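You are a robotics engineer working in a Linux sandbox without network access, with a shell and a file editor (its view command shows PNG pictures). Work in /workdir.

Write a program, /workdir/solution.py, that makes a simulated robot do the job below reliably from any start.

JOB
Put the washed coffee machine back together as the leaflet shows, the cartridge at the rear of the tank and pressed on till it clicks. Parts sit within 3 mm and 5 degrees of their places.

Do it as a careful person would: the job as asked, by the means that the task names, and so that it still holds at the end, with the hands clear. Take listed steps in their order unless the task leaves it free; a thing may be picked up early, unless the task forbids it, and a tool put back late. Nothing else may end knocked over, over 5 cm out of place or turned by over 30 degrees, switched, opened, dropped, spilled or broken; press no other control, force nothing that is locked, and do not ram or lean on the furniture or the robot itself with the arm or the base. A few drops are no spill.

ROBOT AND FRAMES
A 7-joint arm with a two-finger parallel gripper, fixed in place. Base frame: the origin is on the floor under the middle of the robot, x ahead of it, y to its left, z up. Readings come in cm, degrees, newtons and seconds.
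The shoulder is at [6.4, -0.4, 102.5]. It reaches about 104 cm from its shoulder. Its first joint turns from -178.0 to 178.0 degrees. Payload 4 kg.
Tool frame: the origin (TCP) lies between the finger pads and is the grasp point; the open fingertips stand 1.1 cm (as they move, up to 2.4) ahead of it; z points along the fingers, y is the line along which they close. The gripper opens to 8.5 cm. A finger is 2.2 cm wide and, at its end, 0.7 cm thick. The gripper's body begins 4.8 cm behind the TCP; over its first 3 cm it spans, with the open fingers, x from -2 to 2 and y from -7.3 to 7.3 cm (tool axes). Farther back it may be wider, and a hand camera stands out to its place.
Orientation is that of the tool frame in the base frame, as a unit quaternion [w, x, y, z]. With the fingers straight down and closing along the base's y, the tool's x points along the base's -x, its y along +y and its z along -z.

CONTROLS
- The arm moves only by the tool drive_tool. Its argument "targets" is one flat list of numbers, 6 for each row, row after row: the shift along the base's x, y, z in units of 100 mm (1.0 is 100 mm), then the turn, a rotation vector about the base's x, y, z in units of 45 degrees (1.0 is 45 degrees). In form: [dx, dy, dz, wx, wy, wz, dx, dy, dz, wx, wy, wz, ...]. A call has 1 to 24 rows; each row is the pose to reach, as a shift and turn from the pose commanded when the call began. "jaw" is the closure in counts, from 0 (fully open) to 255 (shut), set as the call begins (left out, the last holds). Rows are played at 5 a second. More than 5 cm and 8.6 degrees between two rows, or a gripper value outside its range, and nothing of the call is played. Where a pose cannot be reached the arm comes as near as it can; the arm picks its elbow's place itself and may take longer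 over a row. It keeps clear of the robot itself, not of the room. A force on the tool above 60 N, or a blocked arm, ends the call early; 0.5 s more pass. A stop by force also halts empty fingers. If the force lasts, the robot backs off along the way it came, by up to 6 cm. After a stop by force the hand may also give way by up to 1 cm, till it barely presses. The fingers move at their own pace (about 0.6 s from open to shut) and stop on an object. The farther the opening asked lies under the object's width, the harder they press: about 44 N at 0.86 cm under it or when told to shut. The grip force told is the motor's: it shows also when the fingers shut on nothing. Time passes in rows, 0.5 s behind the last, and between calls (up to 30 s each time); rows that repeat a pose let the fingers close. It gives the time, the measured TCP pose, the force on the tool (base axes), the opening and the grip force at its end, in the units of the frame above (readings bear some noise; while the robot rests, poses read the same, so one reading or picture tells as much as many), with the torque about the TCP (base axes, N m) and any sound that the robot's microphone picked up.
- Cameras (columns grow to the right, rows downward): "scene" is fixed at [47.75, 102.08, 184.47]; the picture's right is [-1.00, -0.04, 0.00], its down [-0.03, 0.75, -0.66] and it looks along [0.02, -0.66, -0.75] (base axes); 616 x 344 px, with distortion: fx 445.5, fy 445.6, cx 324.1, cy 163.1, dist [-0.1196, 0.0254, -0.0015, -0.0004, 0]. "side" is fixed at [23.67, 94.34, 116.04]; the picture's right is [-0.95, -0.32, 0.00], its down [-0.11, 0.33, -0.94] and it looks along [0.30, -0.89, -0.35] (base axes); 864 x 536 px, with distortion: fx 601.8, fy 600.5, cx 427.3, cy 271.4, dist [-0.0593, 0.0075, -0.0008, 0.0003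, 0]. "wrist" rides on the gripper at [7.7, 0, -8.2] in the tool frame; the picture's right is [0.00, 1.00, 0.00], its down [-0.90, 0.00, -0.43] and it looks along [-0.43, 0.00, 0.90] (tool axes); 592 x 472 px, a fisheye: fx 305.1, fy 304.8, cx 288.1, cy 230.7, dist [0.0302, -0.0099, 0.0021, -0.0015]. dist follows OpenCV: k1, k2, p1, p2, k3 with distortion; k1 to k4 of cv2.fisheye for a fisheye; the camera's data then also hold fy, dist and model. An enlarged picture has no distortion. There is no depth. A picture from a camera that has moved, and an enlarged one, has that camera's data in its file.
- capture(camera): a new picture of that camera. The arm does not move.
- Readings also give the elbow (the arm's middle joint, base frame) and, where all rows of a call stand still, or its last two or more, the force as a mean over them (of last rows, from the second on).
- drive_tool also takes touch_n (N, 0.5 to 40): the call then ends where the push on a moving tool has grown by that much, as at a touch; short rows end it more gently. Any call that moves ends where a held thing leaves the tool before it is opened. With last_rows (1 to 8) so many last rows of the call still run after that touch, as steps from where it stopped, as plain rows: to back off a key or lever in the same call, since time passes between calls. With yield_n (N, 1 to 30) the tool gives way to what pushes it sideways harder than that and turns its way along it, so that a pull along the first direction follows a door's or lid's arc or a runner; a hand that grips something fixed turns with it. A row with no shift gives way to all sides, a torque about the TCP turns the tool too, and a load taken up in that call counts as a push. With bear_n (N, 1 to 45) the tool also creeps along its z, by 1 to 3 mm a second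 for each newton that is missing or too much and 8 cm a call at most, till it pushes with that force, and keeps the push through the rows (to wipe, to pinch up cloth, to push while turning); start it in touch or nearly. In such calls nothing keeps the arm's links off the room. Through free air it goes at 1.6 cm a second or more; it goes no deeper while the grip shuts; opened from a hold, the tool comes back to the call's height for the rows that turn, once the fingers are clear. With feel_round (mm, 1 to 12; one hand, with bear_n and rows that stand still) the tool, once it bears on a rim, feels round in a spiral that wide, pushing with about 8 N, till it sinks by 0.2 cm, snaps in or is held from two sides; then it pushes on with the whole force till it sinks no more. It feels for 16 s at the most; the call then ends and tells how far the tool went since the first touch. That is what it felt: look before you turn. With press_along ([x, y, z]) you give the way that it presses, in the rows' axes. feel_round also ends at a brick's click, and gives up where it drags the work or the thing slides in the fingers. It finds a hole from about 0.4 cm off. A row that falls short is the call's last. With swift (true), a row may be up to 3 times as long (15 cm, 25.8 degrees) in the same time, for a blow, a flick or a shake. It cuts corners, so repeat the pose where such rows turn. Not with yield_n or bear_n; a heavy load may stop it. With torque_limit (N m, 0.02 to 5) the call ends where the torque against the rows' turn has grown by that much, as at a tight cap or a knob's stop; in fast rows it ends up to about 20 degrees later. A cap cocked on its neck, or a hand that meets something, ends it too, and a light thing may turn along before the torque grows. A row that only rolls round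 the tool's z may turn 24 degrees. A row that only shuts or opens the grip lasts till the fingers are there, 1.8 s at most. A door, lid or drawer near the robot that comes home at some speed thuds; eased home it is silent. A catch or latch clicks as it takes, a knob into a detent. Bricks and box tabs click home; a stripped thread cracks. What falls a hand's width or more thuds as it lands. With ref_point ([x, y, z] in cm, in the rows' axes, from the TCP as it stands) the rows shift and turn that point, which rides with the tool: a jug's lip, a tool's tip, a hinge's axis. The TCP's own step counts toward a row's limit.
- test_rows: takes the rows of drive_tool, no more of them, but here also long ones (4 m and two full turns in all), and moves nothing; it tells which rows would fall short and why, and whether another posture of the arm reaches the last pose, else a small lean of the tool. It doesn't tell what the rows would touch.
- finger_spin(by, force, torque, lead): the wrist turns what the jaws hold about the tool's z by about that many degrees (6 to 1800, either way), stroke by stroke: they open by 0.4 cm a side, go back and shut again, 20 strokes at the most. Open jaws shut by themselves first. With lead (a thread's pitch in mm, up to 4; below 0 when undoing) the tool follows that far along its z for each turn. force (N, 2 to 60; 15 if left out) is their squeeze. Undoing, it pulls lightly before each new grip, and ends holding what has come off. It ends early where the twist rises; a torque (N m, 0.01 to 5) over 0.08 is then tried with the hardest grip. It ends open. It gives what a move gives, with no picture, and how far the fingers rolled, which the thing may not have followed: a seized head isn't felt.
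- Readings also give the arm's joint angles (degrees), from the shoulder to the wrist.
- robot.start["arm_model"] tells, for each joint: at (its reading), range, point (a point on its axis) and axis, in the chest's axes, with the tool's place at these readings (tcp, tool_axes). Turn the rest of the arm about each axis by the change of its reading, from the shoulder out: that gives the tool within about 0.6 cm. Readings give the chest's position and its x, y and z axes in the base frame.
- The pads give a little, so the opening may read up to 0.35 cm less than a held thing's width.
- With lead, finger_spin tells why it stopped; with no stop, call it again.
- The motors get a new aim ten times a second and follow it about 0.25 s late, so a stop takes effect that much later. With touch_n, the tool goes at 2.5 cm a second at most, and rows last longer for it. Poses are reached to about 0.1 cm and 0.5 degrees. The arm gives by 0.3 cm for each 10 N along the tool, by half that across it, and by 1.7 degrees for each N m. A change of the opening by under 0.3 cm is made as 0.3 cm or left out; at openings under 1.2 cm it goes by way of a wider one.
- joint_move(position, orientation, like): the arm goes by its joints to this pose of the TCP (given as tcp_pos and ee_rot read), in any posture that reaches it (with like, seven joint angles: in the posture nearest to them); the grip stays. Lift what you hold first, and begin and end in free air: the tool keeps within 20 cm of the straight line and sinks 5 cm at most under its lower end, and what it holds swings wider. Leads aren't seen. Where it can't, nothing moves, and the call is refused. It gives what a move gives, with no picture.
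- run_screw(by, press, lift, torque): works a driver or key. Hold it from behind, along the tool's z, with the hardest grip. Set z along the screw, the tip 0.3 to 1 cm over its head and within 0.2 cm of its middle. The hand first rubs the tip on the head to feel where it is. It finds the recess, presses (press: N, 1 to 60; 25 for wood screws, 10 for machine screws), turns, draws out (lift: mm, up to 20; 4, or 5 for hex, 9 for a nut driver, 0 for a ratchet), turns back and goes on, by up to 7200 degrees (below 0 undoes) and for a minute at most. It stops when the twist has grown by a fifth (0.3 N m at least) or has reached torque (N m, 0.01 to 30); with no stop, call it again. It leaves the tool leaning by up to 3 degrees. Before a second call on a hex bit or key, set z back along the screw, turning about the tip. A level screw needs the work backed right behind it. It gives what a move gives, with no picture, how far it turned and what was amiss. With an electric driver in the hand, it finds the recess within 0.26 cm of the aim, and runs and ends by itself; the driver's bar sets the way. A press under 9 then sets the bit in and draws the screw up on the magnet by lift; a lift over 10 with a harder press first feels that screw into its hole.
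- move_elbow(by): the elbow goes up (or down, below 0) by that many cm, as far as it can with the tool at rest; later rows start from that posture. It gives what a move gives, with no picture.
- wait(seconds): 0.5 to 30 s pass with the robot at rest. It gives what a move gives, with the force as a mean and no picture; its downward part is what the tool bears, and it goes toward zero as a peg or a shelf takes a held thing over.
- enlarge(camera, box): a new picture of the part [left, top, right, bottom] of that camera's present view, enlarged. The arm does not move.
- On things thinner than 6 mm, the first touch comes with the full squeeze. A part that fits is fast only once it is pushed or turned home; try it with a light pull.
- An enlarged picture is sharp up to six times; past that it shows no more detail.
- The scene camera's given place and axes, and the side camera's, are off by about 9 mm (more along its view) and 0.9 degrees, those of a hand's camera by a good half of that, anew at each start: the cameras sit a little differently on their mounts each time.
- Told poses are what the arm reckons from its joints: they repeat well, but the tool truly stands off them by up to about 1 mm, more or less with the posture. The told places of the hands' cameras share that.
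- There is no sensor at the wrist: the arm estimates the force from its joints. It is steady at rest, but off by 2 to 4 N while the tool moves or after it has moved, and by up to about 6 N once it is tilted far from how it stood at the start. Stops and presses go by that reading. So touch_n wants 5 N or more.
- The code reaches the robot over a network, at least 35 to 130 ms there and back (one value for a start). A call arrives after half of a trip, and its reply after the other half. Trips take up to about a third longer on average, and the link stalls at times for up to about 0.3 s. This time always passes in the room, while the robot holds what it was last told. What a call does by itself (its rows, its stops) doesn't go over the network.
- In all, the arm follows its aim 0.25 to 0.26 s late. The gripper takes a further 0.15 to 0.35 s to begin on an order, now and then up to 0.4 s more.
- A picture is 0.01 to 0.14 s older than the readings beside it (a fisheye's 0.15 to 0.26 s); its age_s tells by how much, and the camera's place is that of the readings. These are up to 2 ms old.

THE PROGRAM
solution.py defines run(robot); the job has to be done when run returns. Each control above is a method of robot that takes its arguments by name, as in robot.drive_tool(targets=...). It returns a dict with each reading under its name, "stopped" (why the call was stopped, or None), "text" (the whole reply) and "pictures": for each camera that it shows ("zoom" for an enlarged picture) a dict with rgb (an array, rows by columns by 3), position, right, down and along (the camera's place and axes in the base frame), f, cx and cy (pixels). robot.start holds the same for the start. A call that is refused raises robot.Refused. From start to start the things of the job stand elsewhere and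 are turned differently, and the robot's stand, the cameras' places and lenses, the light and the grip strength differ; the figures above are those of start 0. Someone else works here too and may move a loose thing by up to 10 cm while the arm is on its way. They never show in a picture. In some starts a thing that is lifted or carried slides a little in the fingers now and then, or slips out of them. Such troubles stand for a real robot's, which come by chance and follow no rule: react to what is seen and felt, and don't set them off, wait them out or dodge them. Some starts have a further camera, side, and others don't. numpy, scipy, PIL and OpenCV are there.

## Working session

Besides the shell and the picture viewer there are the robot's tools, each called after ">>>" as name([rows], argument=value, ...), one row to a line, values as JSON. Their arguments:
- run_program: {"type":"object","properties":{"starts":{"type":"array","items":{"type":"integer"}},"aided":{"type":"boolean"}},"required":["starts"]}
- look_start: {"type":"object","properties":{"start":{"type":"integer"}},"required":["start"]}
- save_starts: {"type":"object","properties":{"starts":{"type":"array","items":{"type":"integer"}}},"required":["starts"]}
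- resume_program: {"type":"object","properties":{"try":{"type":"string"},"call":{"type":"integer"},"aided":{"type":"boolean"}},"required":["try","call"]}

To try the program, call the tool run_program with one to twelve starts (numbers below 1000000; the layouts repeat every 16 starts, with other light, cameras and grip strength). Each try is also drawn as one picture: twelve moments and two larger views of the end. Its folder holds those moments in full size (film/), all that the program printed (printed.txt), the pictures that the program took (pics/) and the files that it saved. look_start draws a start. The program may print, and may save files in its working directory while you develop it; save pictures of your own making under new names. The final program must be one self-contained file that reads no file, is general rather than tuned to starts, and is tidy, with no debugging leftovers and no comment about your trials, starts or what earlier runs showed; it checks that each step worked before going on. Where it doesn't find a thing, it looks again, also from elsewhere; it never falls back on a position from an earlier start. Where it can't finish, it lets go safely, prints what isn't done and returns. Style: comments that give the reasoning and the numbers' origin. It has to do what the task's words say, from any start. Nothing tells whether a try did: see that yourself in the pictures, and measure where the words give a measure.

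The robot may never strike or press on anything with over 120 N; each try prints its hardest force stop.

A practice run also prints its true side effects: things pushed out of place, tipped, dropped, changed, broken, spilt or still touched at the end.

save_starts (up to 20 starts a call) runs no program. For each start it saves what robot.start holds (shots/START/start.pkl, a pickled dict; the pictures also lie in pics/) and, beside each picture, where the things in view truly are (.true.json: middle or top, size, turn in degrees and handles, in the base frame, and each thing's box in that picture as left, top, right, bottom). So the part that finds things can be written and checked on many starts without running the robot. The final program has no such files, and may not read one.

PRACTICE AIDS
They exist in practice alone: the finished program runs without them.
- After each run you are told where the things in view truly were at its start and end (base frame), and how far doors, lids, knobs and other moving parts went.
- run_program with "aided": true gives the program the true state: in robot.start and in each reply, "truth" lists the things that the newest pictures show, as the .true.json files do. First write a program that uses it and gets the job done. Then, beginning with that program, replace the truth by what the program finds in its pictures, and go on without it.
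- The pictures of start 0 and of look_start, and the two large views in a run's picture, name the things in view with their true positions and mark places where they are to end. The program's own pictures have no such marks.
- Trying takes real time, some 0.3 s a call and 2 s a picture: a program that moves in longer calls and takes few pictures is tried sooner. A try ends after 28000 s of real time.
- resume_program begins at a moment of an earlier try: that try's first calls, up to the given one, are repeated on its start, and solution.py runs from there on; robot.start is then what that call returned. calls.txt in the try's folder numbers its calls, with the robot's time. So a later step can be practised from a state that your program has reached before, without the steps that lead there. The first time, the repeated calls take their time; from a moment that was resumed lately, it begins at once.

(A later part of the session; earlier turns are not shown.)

```bash
cd /workdir && wc -l src/*.py dev/*.py && cat src/a_geometry.py
```

```text
  242 src/a_geometry.py
  221 src/b_parts.py
  389 src/c_vision.py
  139 src/d_arm.py
  102 src/e_plan.py
   31 dev/data.py
   56 dev/dims.py
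   13 dev/fit3.py
   79 dev/fitdims.py
   13 dev/grip_rect.py
   11 dev/leaf.py
    8 dev/ov.py
   24 dev/overlay0.py
   13 dev/room.py
   32 dev/t_col.py
   19 dev/t_fit.py
   15 dev/t_search.py
   17 dev/t_table.py
   14 dev/truthpose.py
   11 dev/util.py
   48 dev/x_survey.py
 1497 total
import functools
import itertools

import numpy as np
import cv2
from scipy.ndimage import gaussian_filter1d
from scipy.spatial import ConvexHull
from scipy.spatial.transform import Rotation

# ----------------------------------------------------------------------------------------
# Poses: 4 x 4 matrices, lengths in cm, angles in degrees.
# ----------------------------------------------------------------------------------------
X, Y, Z = np.eye(3)


def unit(v):
    v = np.asarray(v, float)
    return v / np.maximum(np.linalg.norm(v, axis=-1, keepdims=True), 1e-12)


def wrap(angle):
    return (angle + 180.0) % 360.0 - 180.0


def shift(*v):
    T = np.eye(4)
    T[:3, 3] = v[0] if len(v) == 1 else v
    return T


def turn(axis, angle):
    """Rotation about a unit axis through the origin (Rodrigues' formula)."""
    x, y, z = axis
    K = np.array([[0, -z, y], [z, 0, -x], [-y, x, 0]], float)
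    a = np.radians(angle)
    T = np.eye(4)
    T[:3, :3] += np.sin(a) * K + (1 - np.cos(a)) * K @ K
    return T


def twist(v):
    """The pose given by a shift (first three numbers) and a rotation vector (last three)."""
    angle = np.linalg.norm(v[3:])
    T = turn(np.asarray(v[3:]) / angle, angle) if angle > 1e-12 else np.eye(4)
    T[:3, 3] = v[:3]
    return T


def rotvec(T):
    return Rotation.from_matrix(T[:3, :3]).as_rotvec(degrees=True)


def frame(origin, x, y, z):
    T = shift(origin)
    T[:3, :3] = Rotation.from_matrix(np.column_stack([x, y, z])).as_matrix()
    return T


def inv(T):
    out = np.eye(4)
    out[:3, :3] = T[:3, :3].T
    out[:3, 3] = -T[:3, :3].T @ T[:3, 3]
    return out


def apply(T, points):
    return np.asarray(points, float) @ T[:3, :3].T + T[:3, 3]


def heading(v):
    return np.degrees(np.arctan2(v[1], v[0]))


def angle_between(a, b):
    return np.degrees(np.arccos(np.clip(np.sum(unit(a) * unit(b), -1), -1, 1)))


# ----------------------------------------------------------------------------------------
# Solids. Each has a mesh (to predict its edges in a picture) and a distance function (to
# keep the hand off it).
# ----------------------------------------------------------------------------------------
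class Box:
    """A box between the given x, y and z bounds, with edges rounded by `radius`."""

    def __init__(self, x, y, z, colour=None, radius=0.0, place=np.eye(4)):
        bounds = np.array([(-b, b) if np.isscalar(b) else b for b in (x, y, z)], float)
        self.place = place @ shift(bounds.mean(1))
        self.half = np.abs(bounds[:, 1] - bounds[:, 0]) / 2
        self.colour, self.radius = colour, radius

    def mesh(self):
        signs = np.array([(i, j, k) for i in (-1, 1) for j in (-1, 1) for k in (-1, 1)])
        # Three steps to a quarter circle follow a rounded edge within 3 % of its radius.
        c, s = np.cos(np.pi / 6), 0.5
        ball = np.array([(1, 0, 0), (0, 1, 0), (0, 0, 1), (c, s, 0), (s, c, 0), (c, 0, s), (s, 0, c),
                         (0, c, s), (0, s, c), unit([1, 1, 1])] if self.radius else [(0, 0, 0)], float)
        corners = self.half - self.radius + self.radius * ball
        points = (signs[:, None] * corners).reshape(-1, 3)
        faces = ConvexHull(points).simplices
        a, b, c = points[faces.T]
        inward = np.sum(np.cross(b - a, c - a) * a, 1) < 0
        faces[inward] = faces[inward, ::-1]
        return apply(self.place, points), faces

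    def distance(self, points):
        q = np.abs(apply(inv(self.place), points)) - self.half + self.radius
        return np.linalg.norm(np.maximum(q, 0), axis=-1) + np.minimum(q.max(-1), 0) - self.radius


class Lathe:
    """A turned shape: a closed outline of (radius, height) pairs, counter-clockwise."""

    def __init__(self, outline, colour=None, place=np.eye(4)):
        self.outline, self.colour, self.place = np.array(outline, float), colour, place

    def mesh(self, n=32):
        a = np.arange(n) * 2 * np.pi / n
        r, z = self.outline.T[:, :, None]
        points = np.stack([r * np.cos(a), r * np.sin(a), z + 0 * a], -1).reshape(-1, 3)
        index = np.arange(len(points)).reshape(-1, n)
        index = np.where(r == 0, index[:, :1], index)
        p, q = index, np.roll(index, -1, 1)
        s, t = np.roll(p, -1, 0), np.roll(q, -1, 0)
        faces = np.concatenate([np.stack([p, q, t], -1), np.stack([p, t, s], -1)]).reshape(-1, 3)
        return apply(self.place, points), faces[np.all(faces != np.roll(faces, 1, 1), 1)]

    def distance(self, points):
        local = apply(inv(self.place), points)
        r, z = np.hypot(local[..., 0], local[..., 1]), local[..., 2]
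        nearest, inside = np.full(r.shape, np.inf), np.zeros(r.shape, bool)
        for (r0, z0), (r1, z1) in zip(self.outline, np.roll(self.outline, -1, 0)):
            if r0 == r1 == 0:
                continue
            dr, dz = r1 - r0, z1 - z0
            u = np.clip(((r - r0) * dr + (z - z0) * dz) / (dr * dr + dz * dz), 0, 1)
            nearest = np.minimum(nearest, np.hypot(r - r0 - u * dr, z - z0 - u * dz))
            if dz:
                inside ^= ((z0 > z) != (z1 > z)) & (r < r0 + (z - z0) * dr / dz)
        return np.where(inside, -nearest, nearest)


def rod(radius, z0, z1, colour=None, bevel=0.0, place=np.eye(4)):
    side = [(radius - bevel, z0), (radius, z0 + bevel), (radius, z1 - bevel), (radius - bevel, z1)]
    return Lathe([(0, z0)] + (side if bevel else side[1:3]) + [(0, z1)], colour, place)


def ring(inner, outer, z0, z1, colour=None, place=np.eye(4)):
    return Lathe([(inner, z0), (outer, z0), (outer, z1), (inner, z1)], colour, place)


def along(a, b):
    """A frame at a whose z points to b, for two points with the same y."""
    d = np.subtract(b, a)
    return shift(a) @ turn(Y, np.degrees(np.arctan2(d[0], d[2])))


def walls(x, y, z, thickness, colour=None, radius=0.0, place=np.eye(4)):
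    """Four walls round a rectangle of the inner half widths x and y."""
    return ([Box(x + thickness, (s * y, s * (y + thickness)), z, colour, radius, place) for s in (-1, 1)]
            + [Box((s * x, s * (x + thickness)), y + radius, z, colour, radius, place) for s in (-1, 1)])


class Model:
    """A thing made of solids. `hull`, if given, stands for it in the distance function."""

    def __init__(self, solids, hull=None):
        self.hull = hull or solids
        points, faces, colours, count = [], [], [], 0
        for solid in solids:
            p, f = solid.mesh()
            points.append(p)
            faces.append(f + count)
            colours += [solid.colour] * len(f)
            count += len(p)
        self.points, self.faces = np.concatenate(points), np.concatenate(faces)
        self.colours = np.array(colours)
        a, b, c = self.points[self.faces.T]
        self.normals = unit(np.cross(b - a, c - a))
        self.areas = np.linalg.norm(np.cross(b - a, c - a), axis=1) / 2
        low, high = self.points.min(0), self.points.max(0)
        self.middle, self.half = (low + high) / 2, (high - low) / 2
        self.reach = np.linalg.norm(self.points - self.middle, axis=1).max()
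        # Every edge of a closed mesh occurs twice, so sorting pairs up its two faces.
        pairs = np.sort(np.stack([self.faces, np.roll(self.faces, -1, 1)], -1).reshape(-1, 2), 1)
        order = np.lexsort(pairs.T)
        edges, sides = pairs[order[::2]], (order // 3).reshape(-1, 2)
        bend = np.sum(self.normals[sides[:, 0]] * self.normals[sides[:, 1]], 1)
        self.edges, self.sides = edges[bend < 0.9999], sides[bend < 0.9999]
        self.sharp = bend[bend < 0.9999] < np.cos(np.radians(40))

    def distance(self, points):
        return np.min([solid.distance(points) for solid in self.hull], 0)

    def surface(self, count):
        """Points spread evenly over the surface, and the faces they lie on."""
        face = np.searchsorted(np.cumsum(self.areas), (np.arange(count) + 0.5) / count * self.areas.sum())
        # Multiples of two irrational numbers fill a triangle more evenly than random ones.
        u = np.arange(count)[:, None] * [0.7548777, 0.5698403] % 1
        u = np.where(u.sum(1, keepdims=True) > 1, 1 - u, u)
        a, b, c = self.points[self.faces[face].T]
        return a + u[:, :1] * (b - a) + u[:, 1:] * (c - a), face

    def facing(self, eye):
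        return np.sum(self.normals * (eye - self.points[self.faces[:, 0]]), 1) > 0

    def hides(self, eye, points, slack=0.03):
        """Which points lie behind this thing by more than the slack, seen from the eye."""
        rays = points - eye
        length = np.linalg.norm(rays, axis=1)
        u = np.clip(rays @ (self.middle - eye) / length ** 2, 0, 1)
        near = np.linalg.norm(eye + u[:, None] * rays - self.middle, axis=1) < self.reach
        out = np.zeros(len(points), bool)
        if near.any():
            # Written in a triangle's three corner rays, a ray that passes through it has three
            # positive weights, and their sum is its length in units of the way to the triangle.
            corners = self.points[self.faces[self.facing(eye)]] - eye
            corners = corners[np.abs(np.linalg.det(corners)) > 1e-9]
            inverse = np.linalg.inv(corners).transpose(2, 1, 0).astype(np.float32)
            w = [rays[near].astype(np.float32) @ m for m in inverse]
            out[near] = np.any((w[0] > 0) & (w[1] > 0) & (w[2] > 0)
                               & (w[0] + w[1] + w[2] > 1 + slack / length[near, None]), 1)
        return out

    def contour(self, eye, spacing):
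        """Points on the outlines and sharp edges seen from the eye. With each come the edge's
        direction, the way across it that leads off its visible face, and that face."""
        front = self.facing(eye)[self.sides]
        drawn = np.flatnonzero((front[:, 0] != front[:, 1]) | (self.sharp & front.all(1)))
        a, b = self.points[self.edges[drawn].T]
        # Edges are measured as the eye sees them, so those seen end-on get few points.
        length = np.linalg.norm(np.cross(b - a, unit((a + b) / 2 - eye)), axis=1)
        ends = np.cumsum(length)
        s = np.arange(spacing / 2, ends[-1], spacing)
        k = np.searchsorted(ends, s)
        u = 1 - (ends[k] - s) / length[k]
        points, tangent, edge = a[k] + u[:, None] * (b - a)[k], unit(b - a)[k], drawn[k]
        face = self.sides[edge, np.where(front[edge, 0], 0, 1)]
        out = unit(np.cross(tangent, points - eye))
        out *= np.sign(np.sum(out * (points - self.points[self.faces[face]].mean(1)), 1))[:, None]
        seen = ~self.hides(eye, points + 0.01 * out)
        return dict(points=points[seen], tangent=tangent[seen], out=out[seen], face=face[seen],
                    outline=~front[edge[seen]].all(1), edge=edge[seen], u=u[seen])
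```

```bash
cd /workdir && cat src/b_parts.py
```

```text
from a_geometry import *


# ----------------------------------------------------------------------------------------
# The parts. All sizes were measured by laying these shapes over close-up pictures, to about
# half a millimetre. A part's z runs up from its underside as it sits in the machine. The
# machine's x runs from its tower to its hot plate; its front, with the switch, faces -y.
# ----------------------------------------------------------------------------------------
class Site:
    """A place to grip: the point between the pads, the line along which they close and the
    width there. `cost` is what it is worse by than the part's best site."""

    def __init__(self, point, across, width, cost=0.0):
        self.point, self.across, self.width, self.cost = np.array(point, float), unit(across), width, cost


class Part:
    """A model with what is needed to find, hold and fit it.

    downs:   roughly the directions (own axes) on which it can rest, the usual one first
    turns:   in how many turns about its z it is the same; 0 for a round part
    seat:    its place in the machine's frame
    carrier: the thing that holds it there
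    depth:   how far it has to come straight down onto its seat
    """

    def __init__(self, solids, hull=None, downs=(-Z,), turns=1, seat=(0, 0, 0), carrier='machine',
                 depth=0.0, sites=()):
        self.model, self.turns, self.sites = Model(solids, hull), turns, sites
        self.seat, self.carrier, self.depth = shift(seat), carrier, depth
        self.rests = [self.rest(unit(down)) for down in downs]

    def rest(self, down):
        """Its pose on the face of its convex hull that is nearest to `down`, centred on the origin."""
        normals = ConvexHull(self.model.points).equations[:, :3]
        down = normals[np.argmax(normals @ down)]
        axis = np.cross(down, -Z)
        pose = turn(unit(axis) if np.linalg.norm(axis) > 1e-6 else X, angle_between(down, -Z))
        points = apply(pose, self.model.points)
        middle = (points.min(0) + points.max(0)) / 2
        return shift(-middle[0], -middle[1], -points[:, 2].min()) @ pose

    def likenesses(self):
        """The turns about its z that leave it the same; every 15 degrees for a round part."""
        return np.array([turn(Z, a) for a in np.linspace(0, 360, self.turns or 24, endpoint=False)])


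def radial(angle):
    return turn(Z, angle)[:3, 0]


TOWER, POST, PLATE = shift(-8.5, 0, 0), shift(-3, 0, 0), shift(5, 0, 0)
SCOOP_SOCKET = shift(-2.2, -5.2, 0)
BOWL = shift(0, 0, 7.7) @ turn(X, 90)
JUG_HANDLE = [(4.2, 0, 7.3), (6.6, 0, 7.31), (7.6, 0, 6.6), (7.69, 0, 5.5), (7.41, 0, 2.0)]
BLOCK_HOLES = [shift(x, 0, 0.4) for x in (-7, 0, 7)]
BLOCK_HOLE_RADII = (0.68, 0.57, 0.48)
BLOCK_DEPTH = 2.8
# The leaflet's foot is 19.3 cm in front of its top, which is 26.5 cm high.
SHEET = shift(0, -9.65, 0) @ turn(X, 54)

PARTS = {
    'machine': Part([
        Box(12.5, 7, (0.25, 2.65), 'dark', 0.45),
        Box(3.6, 6.2, (2.25, 11), 'steel', 0.4, TOWER),
        *walls(3.0, 5.6, (11, 11.88), 0.5, 'dark', 0.15, TOWER),
        Box((-4.9, -1.4), 2.4, (2.25, 14), 'dark', 0.2),
        Box(0.7, 1.5, (13.6, 17), 'steel', 0.2, POST),
        ring(4.75, 5.3, 2.65, 3.1, 'dark', PLATE),
        Lathe([(0.46, 2.65), (0.9, 2.65), (0.9, 5.55), (0.55, 5.55), (0.46, 5.46)], 'dark', SCOOP_SOCKET),
        Box((-10, -7.8), (-7.4, -6.9), (0.7, 1.7), 'red', 0.1)]),
    'block': Part([
        Box(9.5, 3, (0, 0.42), 'white'), Box(9.5, 2, (0.3, 3.2), 'white')], turns=2),
    'leaflet': Part(
        [Box((x - 4, x + 4), (y + 0.05, y + 8.85), (-0.1, 0), 'paper', 0, SHEET)
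         for x in np.arange(-2, 3) * 8.1 for y in 1 + np.arange(3) * 8.9]
        + [Box(21, (0, 32.7), (-0.4, -0.05), 'paper', 0, SHEET)],
        hull=[Box(21, (0, 32.7), (-1, 0.5), place=SHEET)], downs=()),

    'tank': Part(
        [*walls(2.65, 5.25, (0, 10), 0.25, 'teal'), Box(2.7, 5.3, (0, 0.35), 'teal'),
         Lathe([(0.65, 0.35), (1.05, 0.35), (1.05, 2.5), (0.8, 2.5), (0.65, 2.35)], 'dark'),
         rod(0.6, 0.35, 1.2, 'white', 0.12, shift(0, 3.2, 0))],
        downs=(-Z, X, -X, Y, -Y, Z), seat=(-8.5, 0, 11), depth=0.9,
        sites=[Site((0, 0, 9.2), X, 5.8)]
        + [Site((0, y, z), X, 5.8, 1.0) for y in (-3.5, 3.5) for z in (9.2, 5, 1.5)]
        + [Site((0, y, 9.2), Y, 0.25, 2.5) for y in (-5.375, 5.375)]
        + [Site((x, 0, 9.2), X, 0.25, 2.5) for x in (-2.775, 2.775)]),
    'cartridge': Part(
        [rod(1.3, 0, 5.17, 'white', 0.19), rod(0.65, 5.0, 8.7, 'blue', 0.1)],
        downs=(X, -Z), turns=0, seat=(-8.5, 3.2, 11.35), carrier='tank', depth=9.7,
        sites=[Site((0, 0, 8.1), Y, 1.3), Site((0, 0, 6.8), Y, 1.3, 0.5),
               Site((0, 0, 4.2), Y, 2.6), Site((0, 0, 2.8), Y, 2.6)]),
    'pipe': Part(
        [rod(0.6, 0, 11.7, 'steel', 0.15)],
        downs=(X,), turns=0, seat=(-8.5, 0, 11.35), carrier='tank', depth=9.7,
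        sites=[Site((0, 0, 11), Y, 1.2), Site((0, 0, 8.5), Y, 1.2, 0.5), Site((0, 0, 6), Y, 1.2, 0.5)]),
    'tank lid': Part(
        [Box(2.9, 5.5, (0.55, 0.83), 'dark'), Box(2.52, 5.13, (0, 0.55), 'dark'),
         ring(0.73, 1.0, 0.55, 0.831, 'dark')]
        + [Box(0.58, (s * 2.23, s * 4.58), (0.6, 2.44), 'dark', 0.16) for s in (-1, 1)],
        downs=(-Z, Z, (0.57, 0, 0.82)), turns=2, seat=(-8.5, 0, 20.45), carrier='tank', depth=2.7,
        sites=[Site((0, 3.4, 2.0), X, 1.16), Site((0, 3.4, 2.0), Y, 2.35, 1.0),
               Site((0, 3.5, 0.69), X, 5.8, 3.0)]),
    'jug': Part(
        [Lathe([(0, 0), (4.6, 0), (4.6, 5.16), (3.7, 7.15), (0, 7.15)], 'glass'),
         ring(3.63, 3.73, 7.19, 7.96, 'dark'), Box((3.7, 4.28), 0.58, (6.84, 7.87), 'dark')]
        + [rod(0.58, 0, np.linalg.norm(np.subtract(b, a)), 'dark', 0, along(a, b))
           for a, b in zip(JUG_HANDLE, JUG_HANDLE[1:])],
        downs=(-Z, Z, (0.52, 0.85, 0), (0.52, -0.85, 0)), seat=(5, 0, 2.65), depth=1.0,
        sites=[Site((0, 0, 7.65), radial(a), 7.46, abs(a - 90) / 100) for a in range(30, 151, 15)]
        + [Site((6.9, 0, 6.9), Y, 1.16, 3.0), Site((7.6, 0, 4), Y, 1.16, 3.0)]),
    'jug lid': Part(
        [Lathe([(0.56, 0), (3.09, 0), (3.09, 0.75), (3.8, 0.75), (3.8, 1.1), (1.6, 1.1), (1.6, 2.2),
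                (0.72, 2.2), (0.56, 2.04)], 'dark')],
        downs=(-Z, Z, (0.45, 0, 0.89)), turns=0, seat=(5, 0, 9.9), carrier='jug', depth=0.8,
        sites=[Site((0, 0, 1.9), Y, 3.2), Site((0, 0, 0.92), Y, 7.6, 3.0), Site((3.0, 0, 0.55), Z, 1.1, 3.0)]),
    'tube': Part(
        [rod(0.49, 0, 7.56, 'red', 0.1),
         Lathe([(0.39, 7.56), (1.1, 7.56), (1.1, 8.5), (0.7, 8.5), (0.39, 8.23)], 'red')],
        downs=((1, 0, -0.08), Z), turns=0, seat=(5, 0, 4.55), carrier='jug lid', depth=7.6,
        sites=[Site((0, 0, 8.15), Y, 2.2), Site((0, 0, 5.2), Y, 0.98, 0.5)]),
    'bracket': Part(
        [*walls(0.74, 1.55, (0, 2.78), 0.37, 'dark'), Box((1.1, 4.5), 1.57, (0, 0.79), 'dark'),
         Lathe([(3.11, 0), (4.3, 0), (4.3, 0.79), (3.23, 0.79), (3.11, 0.67)], 'dark', shift(8, 0, 0))],
        downs=(-Z, (0.18, 0, 1), (-0.3, 1, 0), (-0.3, -1, 0)), seat=(-3, 0, 14), depth=3.0,
        sites=[Site((0, 0, 2.1), Y, 3.84), Site((0, 0, 2.1), X, 2.22, 0.5), Site((2.6, 0, 0.55), Y, 3.14, 1.5)]
        + [Site((8, 0, 0.55) + 3.7 * radial(a), radial(a), 1.3, 3.0) for a in range(-135, 136, 45)]
        + [Site((8, 0, 0.4) + 3.7 * radial(a), Z, 0.79, 3.0) for a in (-90, 0, 90)]),
    'basket': Part(
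        [Lathe([(0, 0), (2.79, 0), (3.02, 1.42), (3.73, 1.42), (4.51, 6), (4.21, 6), (3.46, 1.7),
                (2.7, 1.7), (2.7, 0.41), (0, 0.41)], 'brown')],
        downs=(-Z, Z, (1, 0, -0.17)), turns=0, seat=(5, 0, 13.4), carrier='bracket', depth=1.5,
        # Flat pads on the curved wall stand 0.15 cm wider than it is thick.
        sites=[Site((4.2, 0, 5.5), (0.986, 0, -0.168), 0.45), Site((0, 0, 0.8), Y, 5.85, 2.0)]),
    'mesh': Part(
        [Lathe([(0, 0), (2.2, 0), (3.54, 4.31), (3.7, 4.31), (3.7, 4.61), (3.45, 4.61), (2.1, 0.22),
                (0, 0.22)], 'gold'),
         rod(0.29, 0.2, 3.1, 'dark'), rod(0.7, 3.02, 4.72, 'dark', 0.1)],
        downs=(-Z, Z, (1, 0, -0.35)), turns=0, seat=(5, 0, 13.8), carrier='basket', depth=5.7,
        sites=[Site((0, 0, 4.3), Y, 1.4), Site((0, 0, 4.46), Y, 7.4, 2.0),
               Site((3.35, 0, 4.2), (0.955, 0, -0.297), 0.5, 3.0)]),
    'basket lid': Part(
        [Lathe([(0.7, 0), (3.9, 0), (3.9, 0.59), (4.6, 0.59), (4.6, 0.8), (1.18, 0.88), (1.18, 3.7),
                (0.83, 3.7), (0.7, 3.57)], 'dark')],
        downs=(-Z, (0.64, 0, 0.77), Z), turns=0, seat=(5, 0, 18.8), carrier='basket', depth=0.7,
        sites=[Site((0, 0, 3.1), Y, 2.36), Site((3.6, 0, 0.4), Z, 0.8, 3.0)]),
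    # The scoop stands on the tip of its handle with the bowl open to the front.
    'scoop': Part(
        [rod(0.4, 0, 6.56, 'white', 0.1), Lathe([(0, -0.9), (1.1, -0.9), (1.6, 0.9), (0, 0.9)], 'white', BOWL)],
        downs=(-Y, Y, (1, 0.28, -0.16), (-1, 0.28, -0.16)), seat=(-2.2, -5.2, 2.65), depth=3.0,
        sites=[Site((0, 0, z), radial(a), 0.8, 0.0 if a == 0 else 0.5)
               for z in (4.2, 4.8) for a in range(0, 180, 30)]
        + [Site((0, -0.85, 7.8), X, 3.2, 1.0), Site((0, 0, 8.3), Y, 1.8, 0.5)]),
    'outlet arm': Part(
        [Box((-1.03, 14.56), 1.0, (1.18, 2.4), 'steel', 0.25), ring(0.65, 1.07, 0, 1.18, 'dark'),
         Lathe([(0, 0), (0.52, 0), (0.52, 0.57), (1.06, 0.57), (1.06, 1.18), (0, 1.18)], 'red', shift(13.5, 0, 0))],
        downs=(-Z, Z, Y, -Y), seat=(-8.5, 0, 21.9), carrier='pipe', depth=1.3,
        sites=[Site((x, 0, 2.0), Y, 2.0, abs(x - 6.75) / 6) for x in (2.5, 6.75, 11)]
        + [Site((6.75, 0, 1.79), Z, 1.22, 1.0)]),
}
PARTS['leaflet'].rests = [np.eye(4)]

# The leaflet's steps. Its last picture shows both the scoop and the outlet arm.
ORDER = ['tank', 'cartridge', 'pipe', 'tank lid', 'jug', 'jug lid', 'tube', 'bracket', 'basket', 'mesh',
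         'basket lid', 'scoop', 'outlet arm']

# The table's top is 120 x 70 cm. Its frame lies in the middle of the top, y away from the robot.
TABLE_HALF = np.array([60.0, 35.0])
TABLE_HEIGHT = 74.0


# ----------------------------------------------------------------------------------------
# The hand, in the tool's frame: the gripper's linkage, its body, the camera and the wrist.
# ----------------------------------------------------------------------------------------
FULL_OPENING = 8.5


def fingertip(opening):
    """How far the fingertips stand ahead of the TCP: they swing on links of 5.75 cm."""
    return np.sqrt(5.75 ** 2 - (opening / 2 - 0.57) ** 2) - 3.3


def hand_solids(opening):
    half, tip, share = opening / 2, fingertip(opening), opening / FULL_OPENING
    knuckle, heel = (half + 0.75, tip - 4.45), (half + 2.55, tip - 5.1)
    elbow = (5.55 + 0.9 * share, -6.4 - 2.4 * share)

    def link(a, b, length, width, thickness):
        place = shift(0, *np.add(a, b) / 2) @ turn(X, np.degrees(np.arctan2(a[0] - b[0], b[1] - a[1])))
        return Box(width, thickness, length / 2 + thickness, place=place)

    finger = [Box(1.1, (half, half + 0.7), (tip - 3.75, tip)),
              Box(1.1, (half + 0.4, half + 1.3), (tip - 4.2, tip - 0.65)),
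              link(knuckle, heel, 1.9, 1.5, 0.65), link((1.32, -7.75), knuckle, 5.75, 1.95, 0.65),
              link(heel, elbow, 4.6, 1.5, 0.8), link(elbow, (3.06, -8.35), 3.2, 1.5, 0.9)]
    other = [Box(*box.half, place=turn(Z, 180) @ box.place) for box in finger]
    return finger + other + [Box(2.0, 2.2, (-8.9, -4.9)), Box((-5.3, -3), 1.6, (-12, -8)),
                             Box((3, 9.8), 1.3, (-11.6, -8.2)), Box((3, 7.7), 4.6, (-16.2, -13.6))]


@functools.lru_cache(maxsize=None)
def finger_model(opening):
    """The fingers, which hide things from the wrist camera."""
    return Model(hand_solids(opening)[:12])


@functools.lru_cache(maxsize=None)
def hand_balls(opening):
    """Balls (x, y, z, radius) that fill the hand and the wrist, for quick tests against things."""
    half, tip = opening / 2, fingertip(opening)
    # Balls leave corners out, so those of the fingertips are added as points.
    balls = [(x, s * y, tip, 0) for x in (-1.1, 1.1) for y in (half + 0.1, half + 0.7) for s in (-1, 1)]
    for box in hand_solids(opening):
        radius = box.half.min()
        spans = [np.linspace(-h, h, 1 + int(np.ceil(h / radius - 1e-6))) for h in box.half - radius]
        centres = apply(box.place, np.stack(np.meshgrid(*spans), -1).reshape(-1, 3))
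        # The larger bodies are known less exactly than the fingers and get some room to spare.
        balls += [(*centre, radius + 0.3 * (radius > 1)) for centre in centres]
    balls += [(0, 0, -11.2, 4.3)] + [(0, 0, z, 4.8) for z in np.arange(-14.5, -33, -4)]
    return np.array(balls)
```

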